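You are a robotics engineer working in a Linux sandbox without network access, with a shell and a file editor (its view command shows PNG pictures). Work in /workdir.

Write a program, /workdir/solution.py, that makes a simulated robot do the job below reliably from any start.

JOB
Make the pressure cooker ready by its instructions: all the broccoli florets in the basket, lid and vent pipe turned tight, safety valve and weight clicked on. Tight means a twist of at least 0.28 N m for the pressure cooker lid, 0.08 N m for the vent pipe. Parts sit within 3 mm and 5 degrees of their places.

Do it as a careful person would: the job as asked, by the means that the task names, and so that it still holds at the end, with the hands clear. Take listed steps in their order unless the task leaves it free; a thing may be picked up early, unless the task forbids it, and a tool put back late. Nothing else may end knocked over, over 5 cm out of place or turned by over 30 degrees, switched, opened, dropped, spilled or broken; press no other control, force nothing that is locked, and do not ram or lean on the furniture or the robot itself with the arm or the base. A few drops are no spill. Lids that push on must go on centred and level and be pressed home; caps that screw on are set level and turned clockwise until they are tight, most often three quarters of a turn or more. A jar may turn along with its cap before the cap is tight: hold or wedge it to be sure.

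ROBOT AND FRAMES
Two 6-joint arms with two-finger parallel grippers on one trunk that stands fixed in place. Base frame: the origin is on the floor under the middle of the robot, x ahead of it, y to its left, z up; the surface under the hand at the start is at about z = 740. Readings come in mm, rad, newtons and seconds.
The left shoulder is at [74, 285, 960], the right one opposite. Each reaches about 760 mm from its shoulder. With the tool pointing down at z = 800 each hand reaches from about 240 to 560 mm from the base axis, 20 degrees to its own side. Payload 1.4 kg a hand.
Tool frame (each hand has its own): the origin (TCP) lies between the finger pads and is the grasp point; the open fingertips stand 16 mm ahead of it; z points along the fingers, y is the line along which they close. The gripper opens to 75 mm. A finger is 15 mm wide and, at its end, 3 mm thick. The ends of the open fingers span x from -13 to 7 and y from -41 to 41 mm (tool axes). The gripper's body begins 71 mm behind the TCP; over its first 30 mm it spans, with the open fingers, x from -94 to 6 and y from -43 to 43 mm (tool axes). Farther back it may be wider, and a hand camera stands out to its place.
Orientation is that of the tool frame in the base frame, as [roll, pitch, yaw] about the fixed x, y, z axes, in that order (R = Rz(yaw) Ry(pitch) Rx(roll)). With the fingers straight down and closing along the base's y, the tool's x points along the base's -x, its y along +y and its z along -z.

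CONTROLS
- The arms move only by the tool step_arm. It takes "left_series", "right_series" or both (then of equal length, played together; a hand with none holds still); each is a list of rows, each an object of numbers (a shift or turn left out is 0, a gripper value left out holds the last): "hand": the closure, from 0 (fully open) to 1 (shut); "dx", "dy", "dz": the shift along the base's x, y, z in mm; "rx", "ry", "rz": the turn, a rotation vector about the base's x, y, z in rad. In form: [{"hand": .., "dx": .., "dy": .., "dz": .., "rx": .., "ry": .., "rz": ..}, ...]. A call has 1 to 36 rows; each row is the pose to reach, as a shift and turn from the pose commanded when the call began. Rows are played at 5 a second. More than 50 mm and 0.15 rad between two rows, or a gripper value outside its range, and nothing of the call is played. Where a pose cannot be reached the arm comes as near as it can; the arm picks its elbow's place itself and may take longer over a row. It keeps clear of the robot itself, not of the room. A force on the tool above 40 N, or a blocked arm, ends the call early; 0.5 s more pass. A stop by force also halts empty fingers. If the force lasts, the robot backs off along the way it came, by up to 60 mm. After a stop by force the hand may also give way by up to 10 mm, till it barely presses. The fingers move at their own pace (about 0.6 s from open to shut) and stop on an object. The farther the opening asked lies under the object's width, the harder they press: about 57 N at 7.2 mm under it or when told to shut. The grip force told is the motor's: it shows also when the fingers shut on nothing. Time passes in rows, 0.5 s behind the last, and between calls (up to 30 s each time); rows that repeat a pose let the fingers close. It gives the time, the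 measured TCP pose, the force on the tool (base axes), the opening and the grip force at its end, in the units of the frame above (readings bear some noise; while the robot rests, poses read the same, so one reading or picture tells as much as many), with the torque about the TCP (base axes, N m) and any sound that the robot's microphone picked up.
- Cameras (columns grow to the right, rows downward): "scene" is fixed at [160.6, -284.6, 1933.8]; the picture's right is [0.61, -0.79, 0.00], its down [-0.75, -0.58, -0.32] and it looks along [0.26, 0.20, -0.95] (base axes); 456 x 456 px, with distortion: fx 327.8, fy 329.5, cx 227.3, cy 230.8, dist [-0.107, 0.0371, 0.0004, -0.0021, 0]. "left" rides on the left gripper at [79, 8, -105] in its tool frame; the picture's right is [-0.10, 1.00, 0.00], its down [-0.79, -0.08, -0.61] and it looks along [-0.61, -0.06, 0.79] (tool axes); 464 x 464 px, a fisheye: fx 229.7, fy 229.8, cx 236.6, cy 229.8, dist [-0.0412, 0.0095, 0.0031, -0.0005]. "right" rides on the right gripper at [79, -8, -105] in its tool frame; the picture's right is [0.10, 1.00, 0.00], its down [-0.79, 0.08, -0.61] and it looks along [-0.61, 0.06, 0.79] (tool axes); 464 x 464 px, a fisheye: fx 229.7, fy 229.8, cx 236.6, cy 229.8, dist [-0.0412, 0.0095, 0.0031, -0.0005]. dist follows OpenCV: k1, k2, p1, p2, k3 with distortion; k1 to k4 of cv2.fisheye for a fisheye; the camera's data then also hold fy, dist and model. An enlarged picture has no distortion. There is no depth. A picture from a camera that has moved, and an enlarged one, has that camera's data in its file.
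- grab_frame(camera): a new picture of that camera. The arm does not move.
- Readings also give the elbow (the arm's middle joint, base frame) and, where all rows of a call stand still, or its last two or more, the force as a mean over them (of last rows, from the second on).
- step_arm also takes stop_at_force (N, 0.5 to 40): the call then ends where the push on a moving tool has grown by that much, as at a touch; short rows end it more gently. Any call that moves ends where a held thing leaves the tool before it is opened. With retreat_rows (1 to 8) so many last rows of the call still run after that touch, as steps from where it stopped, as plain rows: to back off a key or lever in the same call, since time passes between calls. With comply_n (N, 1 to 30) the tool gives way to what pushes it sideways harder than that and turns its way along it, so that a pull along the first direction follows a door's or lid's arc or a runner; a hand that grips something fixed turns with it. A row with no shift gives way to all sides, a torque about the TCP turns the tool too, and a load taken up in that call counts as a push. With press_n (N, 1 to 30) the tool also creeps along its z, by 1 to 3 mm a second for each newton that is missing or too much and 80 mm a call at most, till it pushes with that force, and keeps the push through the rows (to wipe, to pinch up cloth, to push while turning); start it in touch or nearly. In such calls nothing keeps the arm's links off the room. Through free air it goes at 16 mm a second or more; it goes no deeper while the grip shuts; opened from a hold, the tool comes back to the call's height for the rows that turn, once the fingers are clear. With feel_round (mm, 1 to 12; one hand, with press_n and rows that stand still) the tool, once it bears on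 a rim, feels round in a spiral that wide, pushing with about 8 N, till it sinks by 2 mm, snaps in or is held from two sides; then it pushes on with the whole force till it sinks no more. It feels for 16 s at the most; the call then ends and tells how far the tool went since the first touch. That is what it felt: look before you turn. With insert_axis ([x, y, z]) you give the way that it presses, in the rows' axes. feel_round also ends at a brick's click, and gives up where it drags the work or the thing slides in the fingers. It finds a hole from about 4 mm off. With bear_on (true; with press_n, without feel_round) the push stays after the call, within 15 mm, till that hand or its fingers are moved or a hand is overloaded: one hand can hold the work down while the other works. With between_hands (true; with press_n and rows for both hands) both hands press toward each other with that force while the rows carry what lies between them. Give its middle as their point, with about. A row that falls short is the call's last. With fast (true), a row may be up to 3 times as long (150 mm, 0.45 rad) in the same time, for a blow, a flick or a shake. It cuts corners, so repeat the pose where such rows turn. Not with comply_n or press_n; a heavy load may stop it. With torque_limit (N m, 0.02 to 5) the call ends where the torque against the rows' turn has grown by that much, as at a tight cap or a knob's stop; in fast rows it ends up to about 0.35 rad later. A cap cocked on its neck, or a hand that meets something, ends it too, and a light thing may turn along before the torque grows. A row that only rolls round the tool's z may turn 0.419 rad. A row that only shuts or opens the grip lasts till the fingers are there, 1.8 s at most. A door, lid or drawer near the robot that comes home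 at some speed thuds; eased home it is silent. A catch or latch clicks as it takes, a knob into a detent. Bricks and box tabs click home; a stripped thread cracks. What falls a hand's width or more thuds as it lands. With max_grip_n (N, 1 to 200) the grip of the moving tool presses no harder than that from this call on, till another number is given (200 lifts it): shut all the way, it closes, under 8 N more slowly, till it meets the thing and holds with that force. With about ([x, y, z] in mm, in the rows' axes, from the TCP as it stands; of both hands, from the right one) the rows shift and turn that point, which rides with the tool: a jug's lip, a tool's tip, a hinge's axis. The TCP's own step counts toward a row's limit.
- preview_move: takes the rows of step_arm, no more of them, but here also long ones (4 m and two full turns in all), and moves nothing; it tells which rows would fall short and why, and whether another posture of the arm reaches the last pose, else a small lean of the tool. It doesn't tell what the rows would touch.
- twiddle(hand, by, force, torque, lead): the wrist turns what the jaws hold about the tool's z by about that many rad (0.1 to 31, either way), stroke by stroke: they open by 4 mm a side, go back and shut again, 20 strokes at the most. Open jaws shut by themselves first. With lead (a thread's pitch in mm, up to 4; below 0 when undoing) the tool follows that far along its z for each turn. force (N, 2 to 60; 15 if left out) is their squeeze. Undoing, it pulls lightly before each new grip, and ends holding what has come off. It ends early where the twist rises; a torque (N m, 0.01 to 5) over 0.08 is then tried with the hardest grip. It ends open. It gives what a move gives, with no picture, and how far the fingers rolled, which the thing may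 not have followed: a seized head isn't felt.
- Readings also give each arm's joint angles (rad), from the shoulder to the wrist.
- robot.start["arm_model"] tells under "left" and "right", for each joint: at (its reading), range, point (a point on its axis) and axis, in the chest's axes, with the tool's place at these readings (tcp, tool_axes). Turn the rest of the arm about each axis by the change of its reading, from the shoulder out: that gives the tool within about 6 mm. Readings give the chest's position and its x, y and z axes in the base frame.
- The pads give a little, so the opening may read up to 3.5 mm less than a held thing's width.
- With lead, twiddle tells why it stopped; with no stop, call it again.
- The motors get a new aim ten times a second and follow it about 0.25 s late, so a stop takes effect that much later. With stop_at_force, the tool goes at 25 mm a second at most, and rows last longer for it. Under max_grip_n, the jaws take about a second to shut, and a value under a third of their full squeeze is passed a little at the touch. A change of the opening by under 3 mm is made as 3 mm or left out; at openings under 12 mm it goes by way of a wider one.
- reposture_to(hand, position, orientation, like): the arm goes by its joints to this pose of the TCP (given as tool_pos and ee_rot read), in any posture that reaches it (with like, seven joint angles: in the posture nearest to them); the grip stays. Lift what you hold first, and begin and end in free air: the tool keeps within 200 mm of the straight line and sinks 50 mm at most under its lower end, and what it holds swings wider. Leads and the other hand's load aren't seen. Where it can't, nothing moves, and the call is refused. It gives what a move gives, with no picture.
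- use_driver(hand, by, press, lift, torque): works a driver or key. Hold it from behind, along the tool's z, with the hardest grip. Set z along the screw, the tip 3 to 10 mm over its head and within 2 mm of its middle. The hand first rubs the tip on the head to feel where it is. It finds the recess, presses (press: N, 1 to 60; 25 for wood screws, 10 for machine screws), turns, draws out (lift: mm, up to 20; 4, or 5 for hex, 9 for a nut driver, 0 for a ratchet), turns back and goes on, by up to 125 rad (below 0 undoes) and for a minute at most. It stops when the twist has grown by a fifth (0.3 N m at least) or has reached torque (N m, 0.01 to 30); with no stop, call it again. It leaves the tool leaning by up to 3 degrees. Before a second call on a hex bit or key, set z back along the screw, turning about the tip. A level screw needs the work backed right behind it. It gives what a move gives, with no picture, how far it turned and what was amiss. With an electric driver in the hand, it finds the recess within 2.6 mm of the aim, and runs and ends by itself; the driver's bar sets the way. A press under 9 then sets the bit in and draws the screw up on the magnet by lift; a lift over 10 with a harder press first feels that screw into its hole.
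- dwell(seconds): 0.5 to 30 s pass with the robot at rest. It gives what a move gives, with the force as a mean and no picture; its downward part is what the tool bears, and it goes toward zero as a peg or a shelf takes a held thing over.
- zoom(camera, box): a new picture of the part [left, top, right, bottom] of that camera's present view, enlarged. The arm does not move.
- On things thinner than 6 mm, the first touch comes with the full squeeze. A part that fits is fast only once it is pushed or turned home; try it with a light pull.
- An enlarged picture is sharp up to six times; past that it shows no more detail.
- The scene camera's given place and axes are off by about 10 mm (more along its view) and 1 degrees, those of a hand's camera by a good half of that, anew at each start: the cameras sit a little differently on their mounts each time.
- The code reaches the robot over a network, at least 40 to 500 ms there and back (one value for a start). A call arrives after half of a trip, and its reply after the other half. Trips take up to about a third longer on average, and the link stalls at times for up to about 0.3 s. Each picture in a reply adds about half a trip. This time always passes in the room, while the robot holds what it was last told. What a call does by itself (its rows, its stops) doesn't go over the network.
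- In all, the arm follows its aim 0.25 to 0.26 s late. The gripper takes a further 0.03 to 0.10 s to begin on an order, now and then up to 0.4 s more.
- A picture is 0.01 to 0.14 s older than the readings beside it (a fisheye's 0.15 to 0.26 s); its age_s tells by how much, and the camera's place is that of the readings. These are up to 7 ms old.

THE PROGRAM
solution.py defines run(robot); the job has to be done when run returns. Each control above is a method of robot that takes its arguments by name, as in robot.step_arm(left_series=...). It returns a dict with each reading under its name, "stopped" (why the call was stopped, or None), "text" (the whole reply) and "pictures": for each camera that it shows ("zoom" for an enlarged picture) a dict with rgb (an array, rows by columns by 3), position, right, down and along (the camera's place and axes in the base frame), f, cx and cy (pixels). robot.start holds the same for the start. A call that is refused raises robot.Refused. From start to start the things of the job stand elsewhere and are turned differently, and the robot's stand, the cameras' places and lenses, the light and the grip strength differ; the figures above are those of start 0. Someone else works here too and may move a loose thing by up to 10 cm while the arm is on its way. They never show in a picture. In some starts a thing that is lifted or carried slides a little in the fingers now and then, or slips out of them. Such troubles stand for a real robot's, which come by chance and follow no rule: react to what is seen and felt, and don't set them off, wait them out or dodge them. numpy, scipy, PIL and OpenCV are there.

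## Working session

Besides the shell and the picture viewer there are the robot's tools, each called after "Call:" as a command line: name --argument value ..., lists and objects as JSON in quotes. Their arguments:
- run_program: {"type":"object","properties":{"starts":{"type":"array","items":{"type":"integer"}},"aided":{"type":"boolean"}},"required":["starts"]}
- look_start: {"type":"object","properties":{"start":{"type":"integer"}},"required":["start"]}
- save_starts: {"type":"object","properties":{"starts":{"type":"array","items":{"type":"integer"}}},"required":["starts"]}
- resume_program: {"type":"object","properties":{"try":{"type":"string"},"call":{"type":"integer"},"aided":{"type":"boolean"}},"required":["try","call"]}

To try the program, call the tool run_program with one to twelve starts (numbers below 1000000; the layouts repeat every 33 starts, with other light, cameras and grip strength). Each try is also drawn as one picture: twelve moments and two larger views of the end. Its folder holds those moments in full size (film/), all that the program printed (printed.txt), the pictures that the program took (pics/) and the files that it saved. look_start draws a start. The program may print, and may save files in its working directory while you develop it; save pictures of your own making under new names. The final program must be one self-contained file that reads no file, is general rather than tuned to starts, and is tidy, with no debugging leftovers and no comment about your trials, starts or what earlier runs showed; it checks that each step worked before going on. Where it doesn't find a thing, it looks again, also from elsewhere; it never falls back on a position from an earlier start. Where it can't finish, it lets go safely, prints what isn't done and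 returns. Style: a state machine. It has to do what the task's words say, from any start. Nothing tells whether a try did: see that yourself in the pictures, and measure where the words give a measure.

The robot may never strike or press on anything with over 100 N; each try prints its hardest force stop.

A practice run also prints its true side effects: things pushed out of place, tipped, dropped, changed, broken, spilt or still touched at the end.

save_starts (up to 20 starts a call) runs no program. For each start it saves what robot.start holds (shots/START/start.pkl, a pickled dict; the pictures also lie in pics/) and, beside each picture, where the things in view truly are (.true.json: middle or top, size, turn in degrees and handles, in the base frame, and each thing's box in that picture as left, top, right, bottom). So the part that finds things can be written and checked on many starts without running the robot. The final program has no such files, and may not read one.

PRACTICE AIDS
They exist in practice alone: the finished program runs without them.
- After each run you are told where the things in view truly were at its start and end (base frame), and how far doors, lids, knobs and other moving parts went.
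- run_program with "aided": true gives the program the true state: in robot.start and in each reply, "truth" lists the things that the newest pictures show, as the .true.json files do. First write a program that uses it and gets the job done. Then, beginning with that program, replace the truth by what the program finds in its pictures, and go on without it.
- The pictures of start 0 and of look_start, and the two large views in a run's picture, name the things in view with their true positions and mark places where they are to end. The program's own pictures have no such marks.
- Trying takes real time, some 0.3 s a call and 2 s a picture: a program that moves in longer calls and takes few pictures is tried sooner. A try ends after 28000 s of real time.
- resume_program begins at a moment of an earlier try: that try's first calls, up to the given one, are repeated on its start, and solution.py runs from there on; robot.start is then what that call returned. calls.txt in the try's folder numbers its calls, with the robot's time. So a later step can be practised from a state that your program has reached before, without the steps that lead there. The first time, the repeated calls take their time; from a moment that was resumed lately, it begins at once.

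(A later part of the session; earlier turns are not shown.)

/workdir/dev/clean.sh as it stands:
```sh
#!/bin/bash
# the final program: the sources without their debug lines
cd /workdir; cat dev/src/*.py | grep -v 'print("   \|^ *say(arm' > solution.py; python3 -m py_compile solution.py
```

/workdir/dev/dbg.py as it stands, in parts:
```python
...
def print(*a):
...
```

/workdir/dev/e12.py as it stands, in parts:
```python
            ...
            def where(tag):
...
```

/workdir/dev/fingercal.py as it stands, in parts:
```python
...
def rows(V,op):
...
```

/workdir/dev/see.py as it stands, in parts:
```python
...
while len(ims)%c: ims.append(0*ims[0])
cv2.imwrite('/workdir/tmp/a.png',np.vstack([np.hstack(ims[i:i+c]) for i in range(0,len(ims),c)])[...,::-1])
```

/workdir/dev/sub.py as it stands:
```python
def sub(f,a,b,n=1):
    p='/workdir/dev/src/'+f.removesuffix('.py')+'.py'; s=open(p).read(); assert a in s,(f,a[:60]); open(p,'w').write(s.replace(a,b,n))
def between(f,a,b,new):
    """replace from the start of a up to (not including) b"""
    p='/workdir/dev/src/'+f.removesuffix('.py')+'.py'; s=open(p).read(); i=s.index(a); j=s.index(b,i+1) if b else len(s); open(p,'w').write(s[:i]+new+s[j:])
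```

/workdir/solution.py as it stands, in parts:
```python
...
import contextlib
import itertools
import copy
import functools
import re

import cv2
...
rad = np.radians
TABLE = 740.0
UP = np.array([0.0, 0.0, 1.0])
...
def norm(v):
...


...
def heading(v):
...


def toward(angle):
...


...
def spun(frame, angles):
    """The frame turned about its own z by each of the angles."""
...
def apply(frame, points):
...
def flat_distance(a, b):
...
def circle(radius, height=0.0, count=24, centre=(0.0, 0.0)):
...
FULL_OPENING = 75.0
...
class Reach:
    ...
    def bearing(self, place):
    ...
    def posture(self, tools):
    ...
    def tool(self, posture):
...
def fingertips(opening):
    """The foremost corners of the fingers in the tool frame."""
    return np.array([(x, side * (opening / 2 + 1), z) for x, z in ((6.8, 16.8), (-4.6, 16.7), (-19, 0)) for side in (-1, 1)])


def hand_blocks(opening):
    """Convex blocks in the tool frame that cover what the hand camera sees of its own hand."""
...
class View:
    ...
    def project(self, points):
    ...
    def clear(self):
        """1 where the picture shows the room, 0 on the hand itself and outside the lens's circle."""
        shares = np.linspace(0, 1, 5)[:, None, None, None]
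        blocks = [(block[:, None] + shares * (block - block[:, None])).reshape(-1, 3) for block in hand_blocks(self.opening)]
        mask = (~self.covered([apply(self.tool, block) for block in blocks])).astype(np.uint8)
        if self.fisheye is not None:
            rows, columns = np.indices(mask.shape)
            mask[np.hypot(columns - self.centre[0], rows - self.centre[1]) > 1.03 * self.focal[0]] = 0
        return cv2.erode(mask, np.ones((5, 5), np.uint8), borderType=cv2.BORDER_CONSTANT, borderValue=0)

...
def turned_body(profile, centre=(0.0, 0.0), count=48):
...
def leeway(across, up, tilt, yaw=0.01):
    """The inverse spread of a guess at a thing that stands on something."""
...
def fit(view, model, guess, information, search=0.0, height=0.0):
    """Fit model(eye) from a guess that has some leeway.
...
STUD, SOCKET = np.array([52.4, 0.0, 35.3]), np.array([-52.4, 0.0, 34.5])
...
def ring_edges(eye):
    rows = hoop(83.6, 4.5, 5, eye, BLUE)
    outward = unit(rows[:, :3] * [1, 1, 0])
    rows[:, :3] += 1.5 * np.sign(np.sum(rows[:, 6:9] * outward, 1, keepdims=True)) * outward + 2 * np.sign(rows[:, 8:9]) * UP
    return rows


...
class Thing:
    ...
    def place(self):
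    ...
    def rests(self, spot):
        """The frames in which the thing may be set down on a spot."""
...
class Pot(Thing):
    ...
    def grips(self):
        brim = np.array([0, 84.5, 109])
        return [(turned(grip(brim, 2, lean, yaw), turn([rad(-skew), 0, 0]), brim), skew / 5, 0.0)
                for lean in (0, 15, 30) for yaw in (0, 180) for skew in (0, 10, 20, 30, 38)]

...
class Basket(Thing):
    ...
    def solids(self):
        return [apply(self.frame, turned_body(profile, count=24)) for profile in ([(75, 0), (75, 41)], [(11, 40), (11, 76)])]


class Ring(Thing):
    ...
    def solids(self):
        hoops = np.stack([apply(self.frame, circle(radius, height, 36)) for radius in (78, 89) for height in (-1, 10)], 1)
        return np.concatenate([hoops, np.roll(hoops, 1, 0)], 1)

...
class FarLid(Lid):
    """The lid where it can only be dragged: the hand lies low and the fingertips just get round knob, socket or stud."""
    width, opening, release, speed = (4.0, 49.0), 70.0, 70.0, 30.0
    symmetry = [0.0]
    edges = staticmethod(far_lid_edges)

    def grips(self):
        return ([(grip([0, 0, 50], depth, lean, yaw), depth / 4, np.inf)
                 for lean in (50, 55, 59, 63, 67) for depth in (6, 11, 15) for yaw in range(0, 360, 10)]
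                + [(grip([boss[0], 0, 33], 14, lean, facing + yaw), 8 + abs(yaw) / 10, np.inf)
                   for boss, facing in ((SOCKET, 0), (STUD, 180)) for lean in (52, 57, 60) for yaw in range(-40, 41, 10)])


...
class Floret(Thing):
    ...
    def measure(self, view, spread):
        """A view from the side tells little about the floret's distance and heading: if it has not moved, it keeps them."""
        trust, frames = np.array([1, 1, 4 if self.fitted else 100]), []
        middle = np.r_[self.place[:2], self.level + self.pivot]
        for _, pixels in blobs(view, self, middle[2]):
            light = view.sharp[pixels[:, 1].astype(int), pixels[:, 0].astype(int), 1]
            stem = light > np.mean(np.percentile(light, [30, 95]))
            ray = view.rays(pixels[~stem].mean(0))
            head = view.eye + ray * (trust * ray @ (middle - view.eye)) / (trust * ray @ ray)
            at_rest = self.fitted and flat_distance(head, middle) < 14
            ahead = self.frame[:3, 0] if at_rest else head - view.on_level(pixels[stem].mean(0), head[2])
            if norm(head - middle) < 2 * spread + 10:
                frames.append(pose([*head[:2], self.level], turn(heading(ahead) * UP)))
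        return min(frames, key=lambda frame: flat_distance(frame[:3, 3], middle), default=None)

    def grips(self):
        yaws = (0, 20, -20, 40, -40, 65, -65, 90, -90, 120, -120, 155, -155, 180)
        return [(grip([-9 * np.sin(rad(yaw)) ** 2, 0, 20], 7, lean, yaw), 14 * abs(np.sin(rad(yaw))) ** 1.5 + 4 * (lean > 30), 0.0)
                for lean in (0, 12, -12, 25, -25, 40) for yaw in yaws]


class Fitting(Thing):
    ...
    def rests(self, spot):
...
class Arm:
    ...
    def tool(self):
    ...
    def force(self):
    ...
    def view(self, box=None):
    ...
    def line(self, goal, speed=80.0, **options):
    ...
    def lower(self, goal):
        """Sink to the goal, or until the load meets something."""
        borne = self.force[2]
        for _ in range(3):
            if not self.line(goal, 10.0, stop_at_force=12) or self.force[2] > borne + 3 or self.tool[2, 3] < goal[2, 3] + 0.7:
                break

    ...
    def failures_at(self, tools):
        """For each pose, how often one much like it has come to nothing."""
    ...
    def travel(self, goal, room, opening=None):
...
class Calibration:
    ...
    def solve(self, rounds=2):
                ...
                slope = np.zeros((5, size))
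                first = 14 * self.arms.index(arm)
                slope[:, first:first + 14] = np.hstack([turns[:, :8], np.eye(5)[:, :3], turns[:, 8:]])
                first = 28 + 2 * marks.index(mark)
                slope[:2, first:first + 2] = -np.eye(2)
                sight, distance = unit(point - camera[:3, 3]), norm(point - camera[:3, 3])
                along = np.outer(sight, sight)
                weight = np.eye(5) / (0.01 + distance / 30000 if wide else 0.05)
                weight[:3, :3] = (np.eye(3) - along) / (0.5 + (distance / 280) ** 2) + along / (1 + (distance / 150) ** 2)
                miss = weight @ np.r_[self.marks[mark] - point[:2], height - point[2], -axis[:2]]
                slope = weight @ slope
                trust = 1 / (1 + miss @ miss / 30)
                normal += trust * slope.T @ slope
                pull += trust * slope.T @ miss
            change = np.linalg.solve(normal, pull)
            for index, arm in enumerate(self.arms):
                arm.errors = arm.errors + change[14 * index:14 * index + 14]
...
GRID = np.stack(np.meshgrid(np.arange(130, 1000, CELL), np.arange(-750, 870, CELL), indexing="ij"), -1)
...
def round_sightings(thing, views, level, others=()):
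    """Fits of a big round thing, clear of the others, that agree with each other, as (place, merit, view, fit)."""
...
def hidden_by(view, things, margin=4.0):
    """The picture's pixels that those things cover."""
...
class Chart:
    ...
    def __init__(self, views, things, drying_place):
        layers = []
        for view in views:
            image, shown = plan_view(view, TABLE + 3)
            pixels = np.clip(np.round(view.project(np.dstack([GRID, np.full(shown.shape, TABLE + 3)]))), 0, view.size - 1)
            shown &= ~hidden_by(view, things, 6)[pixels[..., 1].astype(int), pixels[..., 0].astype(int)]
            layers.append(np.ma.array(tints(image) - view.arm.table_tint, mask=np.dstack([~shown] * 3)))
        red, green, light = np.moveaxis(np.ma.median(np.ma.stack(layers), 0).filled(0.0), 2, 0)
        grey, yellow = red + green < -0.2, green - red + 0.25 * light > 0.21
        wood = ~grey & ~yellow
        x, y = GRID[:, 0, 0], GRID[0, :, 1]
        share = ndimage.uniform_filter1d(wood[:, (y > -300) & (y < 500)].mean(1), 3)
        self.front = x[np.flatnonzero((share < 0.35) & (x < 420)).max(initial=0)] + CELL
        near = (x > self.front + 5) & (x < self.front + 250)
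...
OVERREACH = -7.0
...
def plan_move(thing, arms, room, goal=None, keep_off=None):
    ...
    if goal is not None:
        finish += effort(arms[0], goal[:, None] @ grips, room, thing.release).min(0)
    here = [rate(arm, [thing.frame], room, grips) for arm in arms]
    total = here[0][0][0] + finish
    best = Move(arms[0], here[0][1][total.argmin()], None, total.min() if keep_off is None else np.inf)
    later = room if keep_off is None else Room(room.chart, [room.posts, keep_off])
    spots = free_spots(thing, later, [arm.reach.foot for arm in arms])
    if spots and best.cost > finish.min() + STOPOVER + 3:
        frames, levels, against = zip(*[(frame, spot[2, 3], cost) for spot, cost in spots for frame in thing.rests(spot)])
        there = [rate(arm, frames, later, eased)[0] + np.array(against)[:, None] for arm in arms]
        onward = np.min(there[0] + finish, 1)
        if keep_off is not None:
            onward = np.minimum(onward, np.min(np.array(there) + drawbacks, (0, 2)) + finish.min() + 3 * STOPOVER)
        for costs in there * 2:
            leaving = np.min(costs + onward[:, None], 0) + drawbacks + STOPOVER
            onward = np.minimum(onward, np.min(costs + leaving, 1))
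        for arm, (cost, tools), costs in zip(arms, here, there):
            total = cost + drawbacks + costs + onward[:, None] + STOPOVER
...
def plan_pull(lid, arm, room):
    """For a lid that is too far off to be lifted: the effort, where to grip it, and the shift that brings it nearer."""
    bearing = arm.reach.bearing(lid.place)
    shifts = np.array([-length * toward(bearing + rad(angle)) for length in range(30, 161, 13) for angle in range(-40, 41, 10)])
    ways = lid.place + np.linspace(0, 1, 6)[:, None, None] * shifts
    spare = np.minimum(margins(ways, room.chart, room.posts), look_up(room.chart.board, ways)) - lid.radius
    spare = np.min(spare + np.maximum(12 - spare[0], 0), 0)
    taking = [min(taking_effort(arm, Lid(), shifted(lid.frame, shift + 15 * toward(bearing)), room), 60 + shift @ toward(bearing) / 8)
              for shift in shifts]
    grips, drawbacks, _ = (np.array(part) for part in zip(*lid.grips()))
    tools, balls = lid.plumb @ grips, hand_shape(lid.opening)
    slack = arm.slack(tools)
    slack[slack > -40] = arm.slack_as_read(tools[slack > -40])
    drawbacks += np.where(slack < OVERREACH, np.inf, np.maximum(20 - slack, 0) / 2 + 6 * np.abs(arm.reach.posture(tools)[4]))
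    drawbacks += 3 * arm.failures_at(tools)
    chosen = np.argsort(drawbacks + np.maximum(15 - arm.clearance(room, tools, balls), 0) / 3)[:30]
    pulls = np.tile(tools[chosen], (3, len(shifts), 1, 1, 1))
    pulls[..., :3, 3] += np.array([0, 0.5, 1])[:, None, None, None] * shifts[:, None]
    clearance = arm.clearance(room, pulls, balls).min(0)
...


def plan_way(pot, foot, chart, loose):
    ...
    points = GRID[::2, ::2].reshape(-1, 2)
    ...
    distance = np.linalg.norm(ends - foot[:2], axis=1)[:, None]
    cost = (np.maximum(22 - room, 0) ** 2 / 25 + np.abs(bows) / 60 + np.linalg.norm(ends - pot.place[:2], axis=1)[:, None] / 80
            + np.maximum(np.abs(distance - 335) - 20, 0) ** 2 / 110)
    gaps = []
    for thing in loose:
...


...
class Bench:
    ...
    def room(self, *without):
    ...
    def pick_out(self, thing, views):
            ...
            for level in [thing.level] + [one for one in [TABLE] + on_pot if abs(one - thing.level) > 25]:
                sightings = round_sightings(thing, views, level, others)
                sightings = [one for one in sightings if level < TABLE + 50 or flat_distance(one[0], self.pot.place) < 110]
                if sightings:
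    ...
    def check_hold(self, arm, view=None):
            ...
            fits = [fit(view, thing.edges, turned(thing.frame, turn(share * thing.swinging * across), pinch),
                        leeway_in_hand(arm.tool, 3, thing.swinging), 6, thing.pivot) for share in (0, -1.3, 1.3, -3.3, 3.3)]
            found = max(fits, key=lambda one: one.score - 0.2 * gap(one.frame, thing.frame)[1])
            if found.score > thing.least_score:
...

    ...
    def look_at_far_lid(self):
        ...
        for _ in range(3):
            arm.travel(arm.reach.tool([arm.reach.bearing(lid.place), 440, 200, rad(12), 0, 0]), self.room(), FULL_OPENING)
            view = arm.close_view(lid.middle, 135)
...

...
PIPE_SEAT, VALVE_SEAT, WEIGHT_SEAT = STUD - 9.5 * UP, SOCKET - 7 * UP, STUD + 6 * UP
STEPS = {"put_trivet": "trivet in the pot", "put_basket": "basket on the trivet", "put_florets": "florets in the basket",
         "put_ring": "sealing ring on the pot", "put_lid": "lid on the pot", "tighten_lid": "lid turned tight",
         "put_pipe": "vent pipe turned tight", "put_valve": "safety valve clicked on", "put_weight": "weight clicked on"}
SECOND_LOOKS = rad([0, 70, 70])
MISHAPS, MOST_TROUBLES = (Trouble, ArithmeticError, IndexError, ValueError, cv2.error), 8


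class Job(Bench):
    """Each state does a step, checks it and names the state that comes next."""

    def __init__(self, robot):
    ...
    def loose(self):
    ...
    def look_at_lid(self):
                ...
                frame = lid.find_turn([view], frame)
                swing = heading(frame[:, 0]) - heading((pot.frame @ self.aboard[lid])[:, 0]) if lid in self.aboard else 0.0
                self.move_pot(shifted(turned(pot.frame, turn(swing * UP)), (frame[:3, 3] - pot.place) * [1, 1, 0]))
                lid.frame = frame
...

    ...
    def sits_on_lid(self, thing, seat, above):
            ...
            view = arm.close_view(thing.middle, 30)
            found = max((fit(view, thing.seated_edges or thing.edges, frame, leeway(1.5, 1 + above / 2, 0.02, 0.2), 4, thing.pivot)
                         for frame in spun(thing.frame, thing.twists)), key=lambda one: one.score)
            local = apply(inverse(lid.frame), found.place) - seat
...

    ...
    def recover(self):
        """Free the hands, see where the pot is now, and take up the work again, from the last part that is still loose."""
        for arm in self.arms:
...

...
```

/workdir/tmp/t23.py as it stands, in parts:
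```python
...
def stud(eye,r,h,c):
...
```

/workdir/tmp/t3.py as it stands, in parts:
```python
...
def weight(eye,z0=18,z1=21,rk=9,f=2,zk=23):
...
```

```bash
cd /workdir && cat > tmp/ed.py <<'EOF'
import sys; sys.path.insert(0,'/workdir/dev')
from sub import *
sub('00_head','import itertools\nimport copy\nimport functools\n','import copy\nimport functools\nimport itertools\n')
sub('20_kin','''    return np.array([(x, side * (opening / 2 + 1), z) for x, z in ((6.8, 16.8), (-4.6, 16.7), (-19, 0)) for side in (-1, 1)])''',
'''    corners = ((6.8, 16.8), (-4.6, 16.7), (-19, 0))
    return np.array([(x, side * (opening / 2 + 1), z) for x, z in corners for side in (-1, 1)])''')
sub('30_view','''(block - block[:, None])).reshape(-1, 3) for block in hand_blocks(self.opening)]''',
'''(block - block[:, None])).reshape(-1, 3)
                  for block in hand_blocks(self.opening)]''')
sub('40_parts','''    rows[:, :3] += 1.5 * np.sign(np.sum(rows[:, 6:9] * outward, 1, keepdims=True)) * outward + 2 * np.sign(rows[:, 8:9]) * UP''',
'''    flank = np.sign(np.sum(rows[:, 6:9] * outward, 1, keepdims=True))
    rows[:, :3] += 1.5 * flank * outward + 2 * np.sign(rows[:, 8:9]) * UP''')
sub('45_things','''        return [apply(self.frame, turned_body(profile, count=24)) for profile in ([(75, 0), (75, 41)], [(11, 40), (11, 76)])]''',
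'''        profiles = [(75, 0), (75, 41)], [(11, 40), (11, 76)]
        return [apply(self.frame, turned_body(profile, count=24)) for profile in profiles]''')
sub('45_things','''        hoops = np.stack([apply(self.frame, circle(radius, height, 36)) for radius in (78, 89) for height in (-1, 10)], 1)''',
'''        hoops = np.stack([apply(self.frame, circle(radius, height, 36))
                          for radius in (78, 89) for height in (-1, 10)], 1)''')
sub('45_things','"""The lid where it can only be dragged: the hand lies low and the fingertips just get round knob, socket or stud."""',
 '"""The lid where it can only be dragged: the hand lies low and the fingertips pinch knob, socket or stud."""')
sub('45_things','''for boss, facing in ((SOCKET, 0), (STUD, 180)) for lean in (52, 57, 60) for yaw in range(-40, 41, 10)])''',
'''for boss, facing in ((SOCKET, 0), (STUD, 180))
                   for lean in (52, 57, 60) for yaw in range(-40, 41, 10)])''')
sub('45_things','"""A view from the side tells little about the floret\'s distance and heading: if it has not moved, it keeps them."""',
 '"""A side view tells little about the floret\'s distance and heading: if it has not moved, it keeps them."""')
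sub('45_things','''lean, yaw), 14 * abs(np.sin(rad(yaw))) ** 1.5 + 4 * (lean > 30), 0.0)''','''lean, yaw),
                 14 * abs(np.sin(rad(yaw))) ** 1.5 + 4 * (lean > 30), 0.0)''')
sub('50_arm','''            if not self.line(goal, 10.0, stop_at_force=12) or self.force[2] > borne + 3 or self.tool[2, 3] < goal[2, 3] + 0.7:''',
'''            stopped = not self.line(goal, 10.0, stop_at_force=12)
            if stopped or self.force[2] > borne + 3 or self.tool[2, 3] < goal[2, 3] + 0.7:''')
sub('55_calib','''                weight[:3, :3] = (np.eye(3) - along) / (0.5 + (distance / 280) ** 2) + along / (1 + (distance / 150) ** 2)''',
'''                weight[:3, :3] = ((np.eye(3) - along) / (0.5 + (distance / 280) ** 2)
                                  + along / (1 + (distance / 150) ** 2))''')
sub('57_search','''            pixels = np.clip(np.round(view.project(np.dstack([GRID, np.full(shown.shape, TABLE + 3)]))), 0, view.size - 1)
            shown &= ~hidden_by(view, things, 6)[pixels[..., 1].astype(int), pixels[..., 0].astype(int)]''',
'''            pixels = view.project(np.dstack([GRID, np.full(shown.shape, TABLE + 3)]))
            pixels = np.clip(np.round(pixels), 0, view.size - 1).astype(int)
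            shown &= ~hidden_by(view, things, 6)[pixels[..., 1], pixels[..., 0]]''')
sub('60_plan','''zip(*[(frame, spot[2, 3], cost) for spot, cost in spots for frame in thing.rests(spot)])''',
'''zip(*[(frame, spot[2, 3], cost)
                                        for spot, cost in spots for frame in thing.rests(spot)])''')
sub('60_plan','''rad(angle)) for length in range(30, 161, 13) for angle in range(-40, 41, 10)])''','''rad(angle))
                       for length in range(30, 161, 13) for angle in range(-40, 41, 10)])''')
sub('60_plan','''room), 60 + shift @ toward(bearing) / 8)
              for shift in shifts]''','''room),
                  60 + shift @ toward(bearing) / 8) for shift in shifts]''')
sub('60_plan','''    drawbacks += np.where(slack < OVERREACH, np.inf, np.maximum(20 - slack, 0) / 2 + 6 * np.abs(arm.reach.posture(tools)[4]))
    drawbacks += 3 * arm.failures_at(tools)''','''    drawbacks += np.where(slack < OVERREACH, np.inf, np.maximum(20 - slack, 0) / 2)
    drawbacks += 6 * np.abs(arm.reach.posture(tools)[4]) + 3 * arm.failures_at(tools)''')
sub('60_plan','''np.abs(bows) / 60 + np.linalg.norm(ends - pot.place[:2], axis=1)[:, None] / 80
''','''np.abs(bows) / 60
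            + np.linalg.norm(ends - pot.place[:2], axis=1)[:, None] / 80
''')
sub('70_bench','''                sightings = round_sightings(thing, views, level, others)
                sightings = [one for one in sightings if level < TABLE + 50 or flat_distance(one[0], self.pot.place) < 110]''',
'''                sightings = [one for one in round_sightings(thing, views, level, others)
                             if level < TABLE + 50 or flat_distance(one[0], self.pot.place) < 110]''')
sub('70_bench','''6, thing.pivot) for share in (0, -1.3, 1.3, -3.3, 3.3)]''','''6, thing.pivot)
                    for share in (0, -1.3, 1.3, -3.3, 3.3)]''')
sub('70_bench','''            arm.travel(arm.reach.tool([arm.reach.bearing(lid.place), 440, 200, rad(12), 0, 0]), self.room(), FULL_OPENING)''',
'''            lookout = arm.reach.tool([arm.reach.bearing(lid.place), 440, 200, rad(12), 0, 0])
            arm.travel(lookout, self.room(), FULL_OPENING)''')
between('80_job','STEPS = {','SECOND_LOOKS','''STEPS = {"put_trivet": "trivet in the pot",
         "put_basket": "basket on the trivet",
         "put_florets": "florets in the basket",
         "put_ring": "sealing ring on the pot",
         "put_lid": "lid on the pot",
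         "tighten_lid": "lid turned tight",
         "put_pipe": "vent pipe turned tight",
         "put_valve": "safety valve clicked on",
         "put_weight": "weight clicked on"}
''')
sub('80_job','''                swing = heading(frame[:, 0]) - heading((pot.frame @ self.aboard[lid])[:, 0]) if lid in self.aboard else 0.0
''','''                expected = pot.frame @ self.aboard[lid] if lid in self.aboard else frame
                swing = heading(frame[:, 0]) - heading(expected[:, 0])
''')
sub('80_job','''            found = max((fit(view, thing.seated_edges or thing.edges, frame, leeway(1.5, 1 + above / 2, 0.02, 0.2), 4, thing.pivot)
                         for frame in spun(thing.frame, thing.twists)), key=lambda one: one.score)''',
'''            model, freedom = thing.seated_edges or thing.edges, leeway(1.5, 1 + above / 2, 0.02, 0.2)
            found = max((fit(view, model, frame, freedom, 4, thing.pivot) for frame in spun(thing.frame, thing.twists)),
                        key=lambda one: one.score)''')
sub('80_job','"""Free the hands, see where the pot is now, and take up the work again, from the last part that is still loose."""',
 '"""Free the hands, see where the pot is now, and take up the work again from the last part that lies loose."""')
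EOF
python3 tmp/ed.py && dev/clean.sh && awk 'length>120' solution.py; grep -n -i 'trial\|start [0-9]\|earlier\|debug\|truth\|open(' solution.py; sed -n 1,25p solution.py
```

```text
"""Assemble the pressure cooker by its instruction card, as a state machine.

The arms' readings are some degrees off, so every fine move is steered by the hand camera:
models of the parts are fitted to its pictures and the hand moves relative to what it sees.
Lengths are in mm, angles in rad, poses are 4 x 4 matrices in the base frame.
"""
import collections
import contextlib
import copy
import functools
import itertools
import re

import cv2
import numpy as np
from scipy import ndimage
from scipy.spatial.transform import Rotation

rad = np.radians
TABLE = 740.0
UP = np.array([0.0, 0.0, 1.0])


# ---------------------------------------------------------------- geometry
```

```bash
cd /workdir && cat > tmp/ed.py <<'EOF'
import sys; sys.path.insert(0,'/workdir/dev')
from sub import *
between('00_head','"""Assemble','import collections','''"""Make the pressure cooker ready by its instruction card.

A state machine (class Job, at the end) surveys the table, slides the pot to where the left arm works best and puts
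in trivet, basket and florets, then sealing ring, lid, vent pipe, safety valve and weight. Each state checks its
result; a Trouble leads to the state "recover", and too many of them to "finish", which lets go and reports.

The arms' readings are some degrees off, so every fine move is steered by the hand camera: models of the parts are
fitted to its pictures and the hand moves relative to what it sees.
Lengths are in mm, angles in rad, poses are 4 x 4 matrices in the base frame.
"""
''')
EOF
python3 tmp/ed.py && dev/clean.sh && mkdir -p keep && cp solution.py keep/clean_v1.py && cp -r dev/src keep/src_v1
```

```text
(no output)
```

Call:
run_program --starts '[23,24,25,26,27,28,29,30,31,32]'

```text
start 23: the program ran to its end; ended at 1007 s after 589 calls; force stops 0; side effects: none; picture: runs/045_start23/film.png
truly, at the start (base frame, mm): pressure cooker pot middle [520.0, 10.0, 797.0], turned -90.0 degrees; steamer trivet middle [380.0, 218.0, 752.0], turned -76.0 degrees; steamer basket middle [380.0, -229.0, 777.0], turned -89.0 degrees; broccoli floret middle [330.0, 85.0, 768.0], turned -90.0 degrees; broccoli floret middle [330.0, 10.0, 769.0], turned -90.0 degrees; broccoli floret middle [332.0, -58.0, 768.0], turned -28.0 degrees; sealing ring middle [570.0, -265.0, 759.0], turned -79.0 degrees; pressure cooker lid middle [553.0, 351.0, 769.0], turned -88.0 degrees; safety valve middle [288.0, 378.0, 750.0], turned -157.0 degrees; vent pipe middle [269.0, -354.0, 748.0], turned 126.0 degrees; pressure weight middle [346.0, -459.0, 756.0], turned -52.0 degrees; cream prep board middle [335.0, 10.0, 744.0], turned -90.0 degrees; long drying board middle [570.0, -265.0, 747.0], turned -79.0 degrees; valve holder middle [360.0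, 360.0, 744.0], turned -90.0 degrees
truly, at the end (base frame, mm): pressure cooker pot middle [405.0, 229.0, 797.0], turned -15.0 degrees; pressure cooker lid middle [405.0, 229.0, 874.0], turned 65.0 degrees; safety valve middle [384.0, 181.0, 882.0], turned 124.0 degrees; vent pipe middle [427.0, 276.0, 887.0], turned -69.0 degrees; pressure weight middle [427.0, 276.0, 903.0], turned -39.0 degrees; valve holder middle [360.0, 360.0, 744.0], turned -90.0 degrees
Done.

start 24: the program ran to its end; ended at 1176 s after 614 calls; force stops 0; side effects: none; picture: runs/045_start24/film.png
truly, at the start (base frame, mm): pressure cooker pot middle [712.0, 157.0, 797.0], turned 94.0 degrees; steamer trivet middle [482.0, 318.0, 752.0], turned -65.0 degrees; steamer basket middle [445.0, -122.0, 777.0], turned -92.0 degrees; broccoli floret middle [430.0, 185.0, 768.0], turned -90.0 degrees; broccoli floret middle [472.0, 105.0, 767.0], turned 92.0 degrees; broccoli floret middle [430.0, 35.0, 768.0], turned -90.0 degrees; sealing ring middle [640.0, -270.0, 759.0], turned -86.0 degrees; pressure cooker lid middle [723.0, 507.0, 769.0], turned 156.0 degrees; safety valve middle [517.0, 459.0, 750.0], turned 55.0 degrees; vent pipe middle [414.0, -245.0, 748.0], turned -22.0 degrees; pressure weight middle [568.0, -429.0, 756.0], turned 58.0 degrees; valve holder middle [460.0, 460.0, 744.0], turned -90.0 degrees; cream prep board middle [435.0, 110.0, 744.0], turned -90.0 degrees; long drying board middle [640.0, -270.0, 747.0], turned -86.0 degrees
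truly, at the end (base frame, mm): pressure cooker pot middle [437.0, 318.0, 797.0], turned 174.0 degrees; pressure cooker lid middle [437.0, 318.0, 874.0], turned 169.0 degrees; safety valve middle [488.0, 309.0, 882.0], turned 86.0 degrees; vent pipe middle [386.0, 328.0, 887.0], turned -119.0 degrees; pressure weight middle [386.0, 328.0, 903.0], turned 150.0 degrees; valve holder middle [460.0, 460.0, 744.0], turned -90.0 degrees
Done.

start 25: the program ran to its end; ended at 2156 s after 952 calls; force stops 0; side effects: none; picture: runs/045_start25/film.png
truly, at the start (base frame, mm): pressure cooker pot middle [470.0, 60.0, 797.0], turned -90.0 degrees; steamer trivet middle [315.0, 265.0, 752.0], turned -68.0 degrees; steamer basket middle [335.0, -140.0, 777.0], turned -90.0 degrees; broccoli floret middle [280.0, 135.0, 768.0], turned -90.0 degrees; broccoli floret middle [309.0, 55.0, 769.0], turned 4.0 degrees; broccoli floret middle [280.0, -15.0, 768.0], turned -90.0 degrees; sealing ring middle [484.0, -316.0, 759.0], turned -85.0 degrees; pressure cooker lid middle [612.0, 380.0, 769.0], turned 138.0 degrees; safety valve middle [427.0, 525.0, 750.0], turned 150.0 degrees; vent pipe middle [330.0, -275.0, 748.0], turned -109.0 degrees; pressure weight middle [253.0, -343.0, 756.0], turned -94.0 degrees; cream prep board middle [285.0, 60.0, 744.0], turned -90.0 degrees; long drying board middle [484.0, -316.0, 747.0], turned -85.0 degrees; valve holder middle [310.0, 410.0, 744.0], turned -90.0 degrees; instruction leaflet middle [716.0, -167.0, 873.0], turned -91.0 degrees
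truly, at the end (base frame, mm): pressure cooker pot middle [424.0, 256.0, 797.0], turned -10.0 degrees; pressure cooker lid middle [424.0, 256.0, 874.0], turned 100.0 degrees; safety valve middle [434.0, 205.0, 882.0], turned 100.0 degrees; vent pipe middle [415.0, 307.0, 887.0], turned 51.0 degrees; pressure weight middle [253.0, -343.0, 756.0], turned -94.0 degrees; valve holder middle [310.0, 410.0, 744.0], turned -90.0 degrees; long drying board middle [484.0, -316.0, 747.0], turned -85.0 degrees
Trouble: the left arm was stopped: stopped in row 9 (left hand): the held thing left the tool; the commanded pose is now the measured one.
Trouble: the weight cannot be made out.
Trouble: the weight cannot be made out.
Trouble: the weight cannot be made out.
Trouble: the weight cannot be made out.
Trouble: the weight cannot be made out.
Trouble: the weight cannot be made out.
Trouble: the weight cannot be made out.
Trouble: the right arm finds no clear way.
Not done: weight clicked on

start 26: the program ran to its end; ended at 938 s after 563 calls; force stops 0; side effects: none; picture: runs/045_start26/film.png
truly, at the start (base frame, mm): pressure cooker pot middle [570.0, 110.0, 797.0], turned -90.0 degrees; steamer trivet middle [435.0, 332.0, 752.0], turned -82.0 degrees; steamer basket middle [435.0, -90.0, 777.0], turned -90.0 degrees; broccoli floret middle [380.0, 185.0, 768.0], turned -90.0 degrees; broccoli floret middle [346.0, 105.0, 767.0], turned -26.0 degrees; broccoli floret middle [357.0, 34.0, 768.0], turned -176.0 degrees; sealing ring middle [643.0, -171.0, 759.0], turned -62.0 degrees; pressure cooker lid middle [644.0, 494.0, 769.0], turned -95.0 degrees; safety valve middle [446.0, 609.0, 750.0], turned -17.0 degrees; vent pipe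 middle [445.0, -261.0, 748.0], turned -155.0 degrees; pressure weight middle [334.0, -292.0, 756.0], turned 20.0 degrees; cream prep board middle [385.0, 110.0, 744.0], turned -90.0 degrees; valve holder middle [410.0, 460.0, 744.0], turned -90.0 degrees; long drying board middle [643.0, -171.0, 747.0], turned -62.0 degrees
truly, at the end (base frame, mm): pressure cooker pot middle [367.0, 346.0, 797.0], turned -167.0 degrees; pressure cooker lid middle [367.0, 346.0, 874.0], turned -74.0 degrees; safety valve middle [353.0, 396.0, 882.0], turned 81.0 degrees; vent pipe middle [381.0, 296.0, 887.0], turned 178.0 degrees; pressure weight middle [381.0, 296.0, 903.0], turned 152.0 degrees; valve holder middle [410.0, 460.0, 744.0], turned -90.0 degrees
Done.

start 27: the program ran to its end; ended at 971 s after 540 calls; force stops 0; side effects: none; picture: runs/045_start27/film.png
truly, at the start (base frame, mm): pressure cooker pot middle [520.0, 10.0, 797.0], turned -90.0 degrees; steamer trivet middle [381.0, 214.0, 752.0], turned -67.0 degrees; steamer basket middle [346.0, -207.0, 777.0], turned -91.0 degrees; broccoli floret middle [321.0, 83.0, 768.0], turned -88.0 degrees; broccoli floret middle [346.0, 10.0, 769.0], turned 93.0 degrees; broccoli floret middle [327.0, -67.0, 768.0], turned -88.0 degrees; sealing ring middle [540.0, -345.0, 759.0], turned -90.0 degrees; pressure cooker lid middle [631.0, 382.0, 769.0], turned -84.0 degrees; safety valve middle [370.0, 445.0, 750.0], turned -25.0 degrees; vent pipe middle [289.0, -367.0, 748.0], turned 117.0 degrees; pressure weight middle [384.0, -407.0, 756.0], turned 76.0 degrees; cream prep board middle [329.0, 8.0, 744.0], turned -88.0 degrees; long drying board middle [540.0, -345.0, 747.0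], turned -90.0 degrees; valve holder middle [360.0, 360.0, 744.0], turned -90.0 degrees
truly, at the end (base frame, mm): pressure cooker pot middle [409.0, 247.0, 797.0], turned -12.0 degrees; pressure cooker lid middle [409.0, 247.0, 874.0], turned -111.0 degrees; safety valve middle [428.0, 296.0, 882.0], turned -43.0 degrees; vent pipe middle [391.0, 199.0, 888.0], turned -7.0 degrees; pressure weight middle [391.0, 199.0, 903.0], turned 115.0 degrees; valve holder middle [360.0, 360.0, 744.0], turned -90.0 degrees; long drying board middle [540.0, -345.0, 747.0], turned -90.0 degrees
Done.

start 28: the program ran to its end; ended at 1232 s after 651 calls; force stops 0; side effects: none; picture: runs/045_start28/film.png
truly, at the start (base frame, mm): pressure cooker pot middle [620.0, 10.0, 797.0], turned -90.0 degrees; steamer trivet middle [491.0, 214.0, 752.0], turned -68.0 degrees; steamer basket middle [485.0, -190.0, 777.0], turned -90.0 degrees; broccoli floret middle [447.0, 83.0, 768.0], turned -91.0 degrees; broccoli floret middle [431.0, 10.0, 769.0], turned 125.0 degrees; broccoli floret middle [470.0, -68.0, 768.0], turned -79.0 degrees; sealing ring middle [559.0, -388.0, 759.0], turned -71.0 degrees; pressure cooker lid middle [643.0, 266.0, 769.0], turned -100.0 degrees; safety valve middle [392.0, 378.0, 750.0], turned -93.0 degrees; vent pipe middle [371.0, -225.0, 748.0], turned -163.0 degrees; pressure weight middle [374.0, -339.0, 756.0], turned 45.0 degrees; valve holder middle [460.0, 360.0, 744.0], turned -90.0 degrees; cream prep board middle [451.0, 9.0, 744.0], turned -91.0 degrees; long drying board middle [559.0, -388.0, 747.0], turned -71.0 degrees
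truly, at the end (base frame, mm): pressure cooker pot middle [435.0, 240.0, 797.0], turned -22.0 degrees; pressure cooker lid middle [435.0, 240.0, 874.0], turned -168.0 degrees; safety valve middle [486.0, 251.0, 882.0], turned -83.0 degrees; vent pipe middle [384.0, 230.0, 887.0], turned -94.0 degrees; pressure weight middle [384.0, 230.0, 903.0], turned -104.0 degrees; valve holder middle [460.0, 360.0, 744.0], turned -90.0 degrees; long drying board middle [559.0, -388.0, 747.0], turned -71.0 degrees
Trouble: the right arm was stopped: stopped in row 6 (right hand): the arm was blocked (forearm on something outside); the commanded pose is now the measured one.
Done.

start 29: the program ran to its end; ended at 1010 s after 568 calls; force stops 0; side effects: none; picture: runs/045_start29/film.png
truly, at the start (base frame, mm): pressure cooker pot middle [552.0, 151.0, 797.0], turned -95.0 degrees; steamer trivet middle [344.0, 322.0, 752.0], turned -78.0 degrees; steamer basket middle [306.0, -120.0, 777.0], turned 5.0 degrees; broccoli floret middle [280.0, 185.0, 768.0], turned -90.0 degrees; broccoli floret middle [280.0, 110.0, 769.0], turned -90.0 degrees; broccoli floret middle [270.0, 22.0, 768.0], turned 48.0 degrees; sealing ring middle [507.0, -235.0, 759.0], turned -89.0 degrees; pressure cooker lid middle [591.0, 457.0, 769.0], turned -103.0 degrees; safety valve middle [408.0, 442.0, 750.0], turned 99.0 degrees; vent pipe middle [318.0, -279.0, 748.0], turned -166.0 degrees; pressure weight middle [329.0, -359.0, 756.0], turned 63.0 degrees; cream prep board middle [285.0, 110.0, 744.0], turned -90.0 degrees; long drying board middle [507.0, -235.0, 747.0], turned -89.0 degrees; valve holder middle [310.0, 460.0, 744.0], turned -90.0 degrees
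truly, at the end (base frame, mm): pressure cooker pot middle [437.0, 284.0, 797.0], turned -173.0 degrees; pressure cooker lid middle [437.0, 284.0, 874.0], turned 149.0 degrees; safety valve middle [482.0, 257.0, 882.0], turned -12.0 degrees; vent pipe middle [392.0, 310.0, 888.0], turned 23.0 degrees; pressure weight middle [392.0, 310.0, 903.0], turned 139.0 degrees; valve holder middle [310.0, 460.0, 744.0], turned -90.0 degrees; long drying board middle [507.0, -235.0, 747.0], turned -89.0 degrees; cream prep board middle [283.0, 111.0, 744.0], turned -90.0 degrees
Done.

start 30: the program ran to its end; ended at 584 s after 273 calls; force stops 0; side effects: none; picture: runs/045_start30/film.png
truly, at the start (base frame, mm): pressure cooker pot middle [670.0, 10.0, 797.0], turned -90.0 degrees; steamer trivet middle [533.0, 212.0, 752.0], turned -82.0 degrees; steamer basket middle [517.0, -235.0, 777.0], turned -88.0 degrees; broccoli floret middle [480.0, 85.0, 768.0], turned -90.0 degrees; broccoli floret middle [441.0, 10.0, 764.0], turned 107.0 degrees; broccoli floret middle [480.0, -65.0, 768.0], turned -90.0 degrees; sealing ring middle [720.0, -392.0, 759.0], turned -77.0 degrees; pressure cooker lid middle [747.0, 353.0, 769.0], turned -40.0 degrees; safety valve middle [449.0, 345.0, 750.0], turned 149.0 degrees; vent pipe middle [574.0, -366.0, 748.0], turned 154.0 degrees; pressure weight middle [495.0, -388.0, 756.0], turned -163.0 degrees; valve holder middle [510.0, 360.0, 744.0], turned -90.0 degrees; cream prep board middle [485.0, 10.0, 744.0], turned -90.0 degrees
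truly, at the end (base frame, mm): pressure cooker pot middle [473.0, 247.0, 797.0], turned -5.0 degrees; steamer basket middle [473.0, 248.0, 808.0], turned -84.0 degrees; broccoli floret middle [434.0, 252.0, 794.0], turned -95.0 degrees; broccoli floret middle [515.0, 240.0, 795.0], turned 75.0 degrees; broccoli floret middle [474.0, 289.0, 794.0], turned -173.0 degrees; sealing ring middle [720.0, -392.0, 759.0], turned -77.0 degrees; pressure cooker lid middle [721.0, 343.0, 769.0], turned -39.0 degrees; safety valve middle [442.0, 437.0, 750.0], turned 156.0 degrees; vent pipe middle [574.0, -366.0, 748.0], turned 154.0 degrees; pressure weight middle [495.0, -388.0, 756.0], turned -163.0 degrees; valve holder middle [510.0, 360.0, 744.0], turned -90.0 degrees
Trouble: there is no way to take the ring.
Trouble: there is no way to take the ring.
Trouble: there is no way to take the ring.
Trouble: there is no way to take the ring.
Trouble: there is no way to take the ring.
Trouble: there is no way to take the ring.
Trouble: there is no way to take the ring.
Trouble: there is no way to take the ring.
Not done: sealing ring on the pot, lid on the pot, lid turned tight, vent pipe turned tight, safety valve clicked on, weight clicked on

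start 31: the program ran to its end; ended at 958 s after 526 calls; force stops 0; side effects: none; picture: runs/045_start31/film.png
truly, at the start (base frame, mm): pressure cooker pot middle [723.0, 243.0, 797.0], turned -78.0 degrees; steamer trivet middle [436.0, 361.0, 752.0], turned -74.0 degrees; steamer basket middle [416.0, -68.0, 777.0], turned -87.0 degrees; broccoli floret middle [452.0, 233.0, 768.0], turned -88.0 degrees; broccoli floret middle [456.0, 158.0, 769.0], turned -88.0 degrees; broccoli floret middle [482.0, 91.0, 768.0], turned -123.0 degrees; sealing ring middle [620.0, -230.0, 759.0], turned -100.0 degrees; pressure cooker lid middle [667.0, 542.0, 769.0], turned 8.0 degrees; safety valve middle [407.0, 570.0, 750.0], turned -6.0 degrees; vent pipe middle [397.0, -238.0, 748.0], turned -57.0 degrees; pressure weight middle [353.0, -293.0, 756.0], turned -100.0 degrees; cream prep board middle [460.0, 158.0, 744.0], turned -88.0 degrees; valve holder middle [410.0, 510.0, 744.0], turned -90.0 degrees
truly, at the end (base frame, mm): pressure cooker pot middle [385.0, 396.0, 797.0], turned -155.0 degrees; pressure cooker lid middle [385.0, 396.0, 874.0], turned -70.0 degrees; safety valve middle [368.0, 445.0, 882.0], turned 7.0 degrees; vent pipe middle [403.0, 347.0, 887.0], turned -86.0 degrees; pressure weight middle [403.0, 347.0, 903.0], turned -27.0 degrees; valve holder middle [410.0, 510.0, 744.0], turned -90.0 degrees; long drying board middle [620.0, -230.0, 747.0], turned -100.0 degrees
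Trouble: the left arm was stopped: stopped in row 6 (left hand): the held thing left the tool; the commanded pose is now the measured one.
Done.

start 32: the program ran to its end; ended at 952 s after 572 calls; force stops 0; side effects: none; picture: runs/045_start32/film.png
truly, at the start (base frame, mm): pressure cooker pot middle [565.0, 3.0, 797.0], turned -94.0 degrees; steamer trivet middle [380.0, 210.0, 752.0], turned -70.0 degrees; steamer basket middle [359.0, -188.0, 777.0], turned -87.0 degrees; broccoli floret middle [330.0, 85.0, 768.0], turned -90.0 degrees; broccoli floret middle [277.0, 7.0, 761.0], turned 177.0 degrees; broccoli floret middle [284.0, -67.0, 763.0], turned -111.0 degrees; sealing ring middle [551.0, -321.0, 759.0], turned -91.0 degrees; pressure cooker lid middle [629.0, 313.0, 769.0], turned -62.0 degrees; safety valve middle [414.0, 408.0, 750.0], turned -16.0 degrees; vent pipe middle [286.0, -340.0, 748.0], turned -133.0 degrees; pressure weight middle [368.0, -425.0, 756.0], turned 114.0 degrees; valve holder middle [360.0, 360.0, 744.0], turned -90.0 degrees; cream prep board middle [335.0, 10.0, 744.0], turned -90.0 degrees; long drying board middle [551.0, -321.0, 747.0], turned -91.0 degrees
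truly, at the end (base frame, mm): pressure cooker pot middle [413.0, 245.0, 797.0], turned -4.0 degrees; pressure cooker lid middle [413.0, 245.0, 874.0], turned -52.0 degrees; safety valve middle [382.0, 286.0, 882.0], turned -79.0 degrees; vent pipe middle [445.0, 204.0, 887.0], turned -47.0 degrees; pressure weight middle [445.0, 204.0, 903.0], turned 142.0 degrees; valve holder middle [360.0, 360.0, 744.0], turned -90.0 degrees; long drying board middle [551.0, -321.0, 747.0], turned -91.0 degrees
Trouble: the right arm was stopped: stopped in row 5 (right hand): the held thing left the tool; the commanded pose is now the measured one.
Done.
```

```bash
cd /workdir; ls runs/045_start25/pics | grep png | tail -75 | head -30 | tr '\n' ' '; tail -5 runs/045_start25/calls.txt; grep -n -i "blocked" runs/045_start28/calls.txt | head
```

```text
828_right.png 830_right.png 833_zoom.png 836_zoom.png 838_right.png 841_zoom.png 842_left.png 845_zoom.png 846_right.png 848_right.png 850_right.png 852_right.png 854_right.png 856_right.png 858_right.png 862_zoom.png 863_left.png 866_zoom.png 867_right.png 872_left.png 875_zoom.png 876_left.png 879_zoom.png 880_right.png 883_zoom.png 886_zoom.png 888_right.png 891_right.png 893_right.png 895_right.png 948 2149.9 s step_arm
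949 2150.2 s zoom
950 2152.4 s step_arm
951 2152.6 s grab_frame
952 2155.5 s step_arm
```

View /workdir/runs/045_start25/film.png

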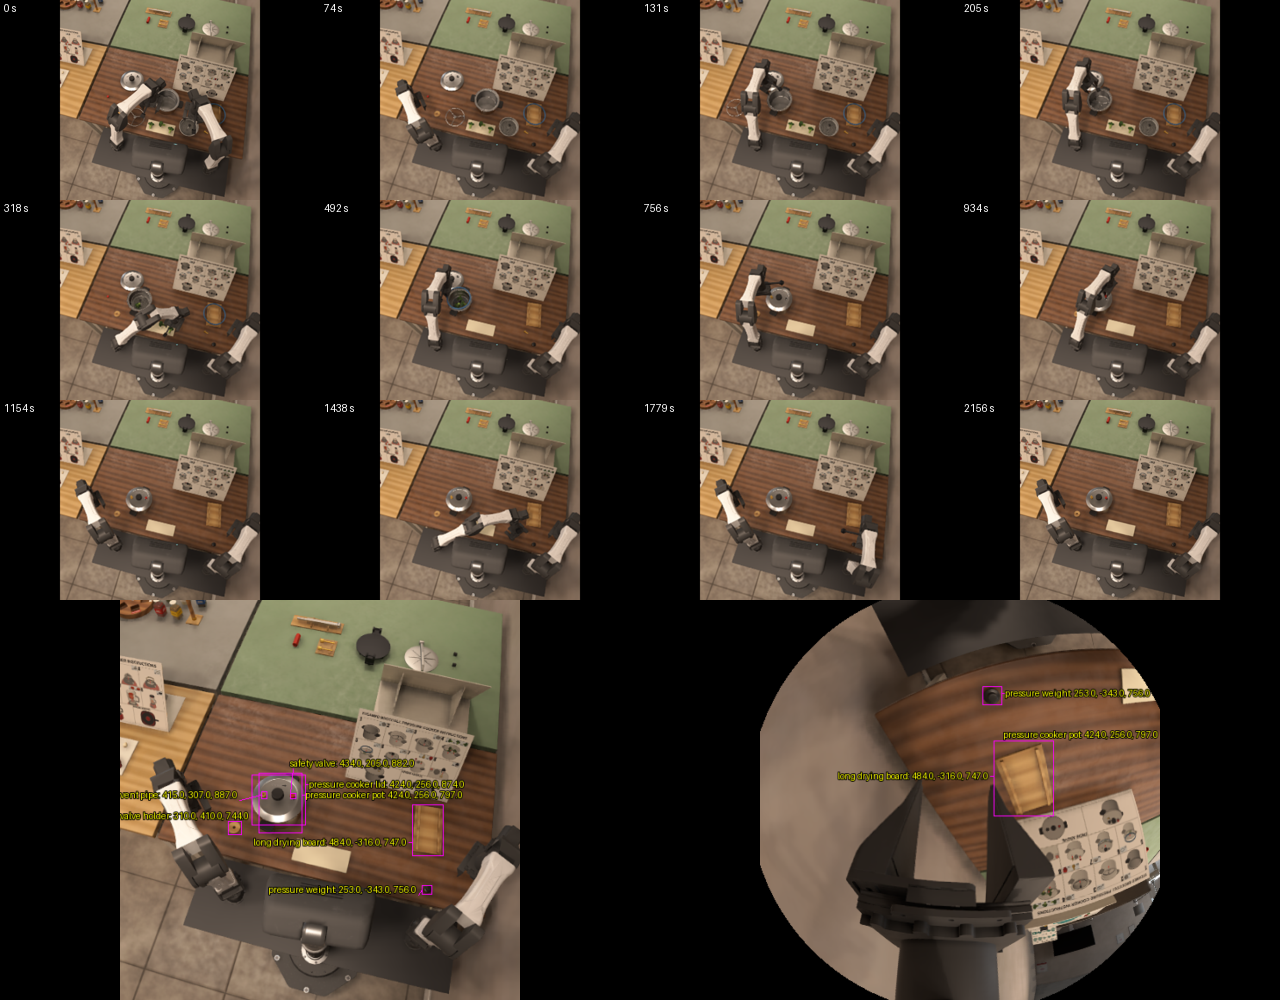

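```bash
cd /workdir && cat > dev/pm.py <<'EOF'
# pm.py RUN from to [filter] [size] : montage of a run's own pictures -> tmp/a.png
import sys,glob,os,cv2,numpy as np
run,a,b=sys.argv[1],int(sys.argv[2]),int(sys.argv[3]); flt=sys.argv[4] if len(sys.argv)>4 else ''; S=int(sys.argv[5]) if len(sys.argv)>5 else 260
fs=[f for f in sorted(glob.glob('/workdir/runs/%s/pics/*.png'%run)) if a<=int(os.path.basename(f).split('_')[0])<=b and flt in os.path.basename(f)]
ims=[]
for f in fs[:30]:
    im=cv2.resize(cv2.imread(f),(S,S),interpolation=cv2.INTER_AREA); cv2.putText(im,os.path.basename(f)[:-4],(3,14),0,0.45,(0,255,255),1); ims.append(im)
n=max(1,1300//S)
while len(ims)%n: ims.append(np.zeros((S,S,3),np.uint8))
cv2.imwrite('/workdir/tmp/a.png',np.vstack([np.hstack(ims[i:i+n]) for i in range(0,len(ims),n)])); print(len(fs))
EOF
grep -n "" runs/045_start25/calls.txt | awk '$2>1080 && $2<1180' | grep -v step_arm | tr '\n' ';' | cut -c1-900; python3 dev/pm.py 045_start25 590 660 '' 260
```

```text
558:558 1093.0 s zoom;559:559 1094.3 s grab_frame;563:563 1106.0 s zoom;564:564 1107.3 s grab_frame;566:566 1109.5 s grab_frame;568:568 1114.0 s grab_frame;570:570 1118.5 s grab_frame;572:572 1122.4 s grab_frame;574:574 1124.9 s grab_frame;576:576 1128.9 s grab_frame;579:579 1136.5 s grab_frame;582:582 1145.9 s zoom;583:583 1147.0 s grab_frame;586:586 1157.3 s zoom;587:587 1158.8 s grab_frame;589:589 1161.0 s grab_frame;591:591 1164.1 s grab_frame;593:593 1168.6 s grab_frame;595:595 1172.5 s grab_frame;597:597 1175.0 s grab_frame;599:599 1179.2 s grab_frame;
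33
```

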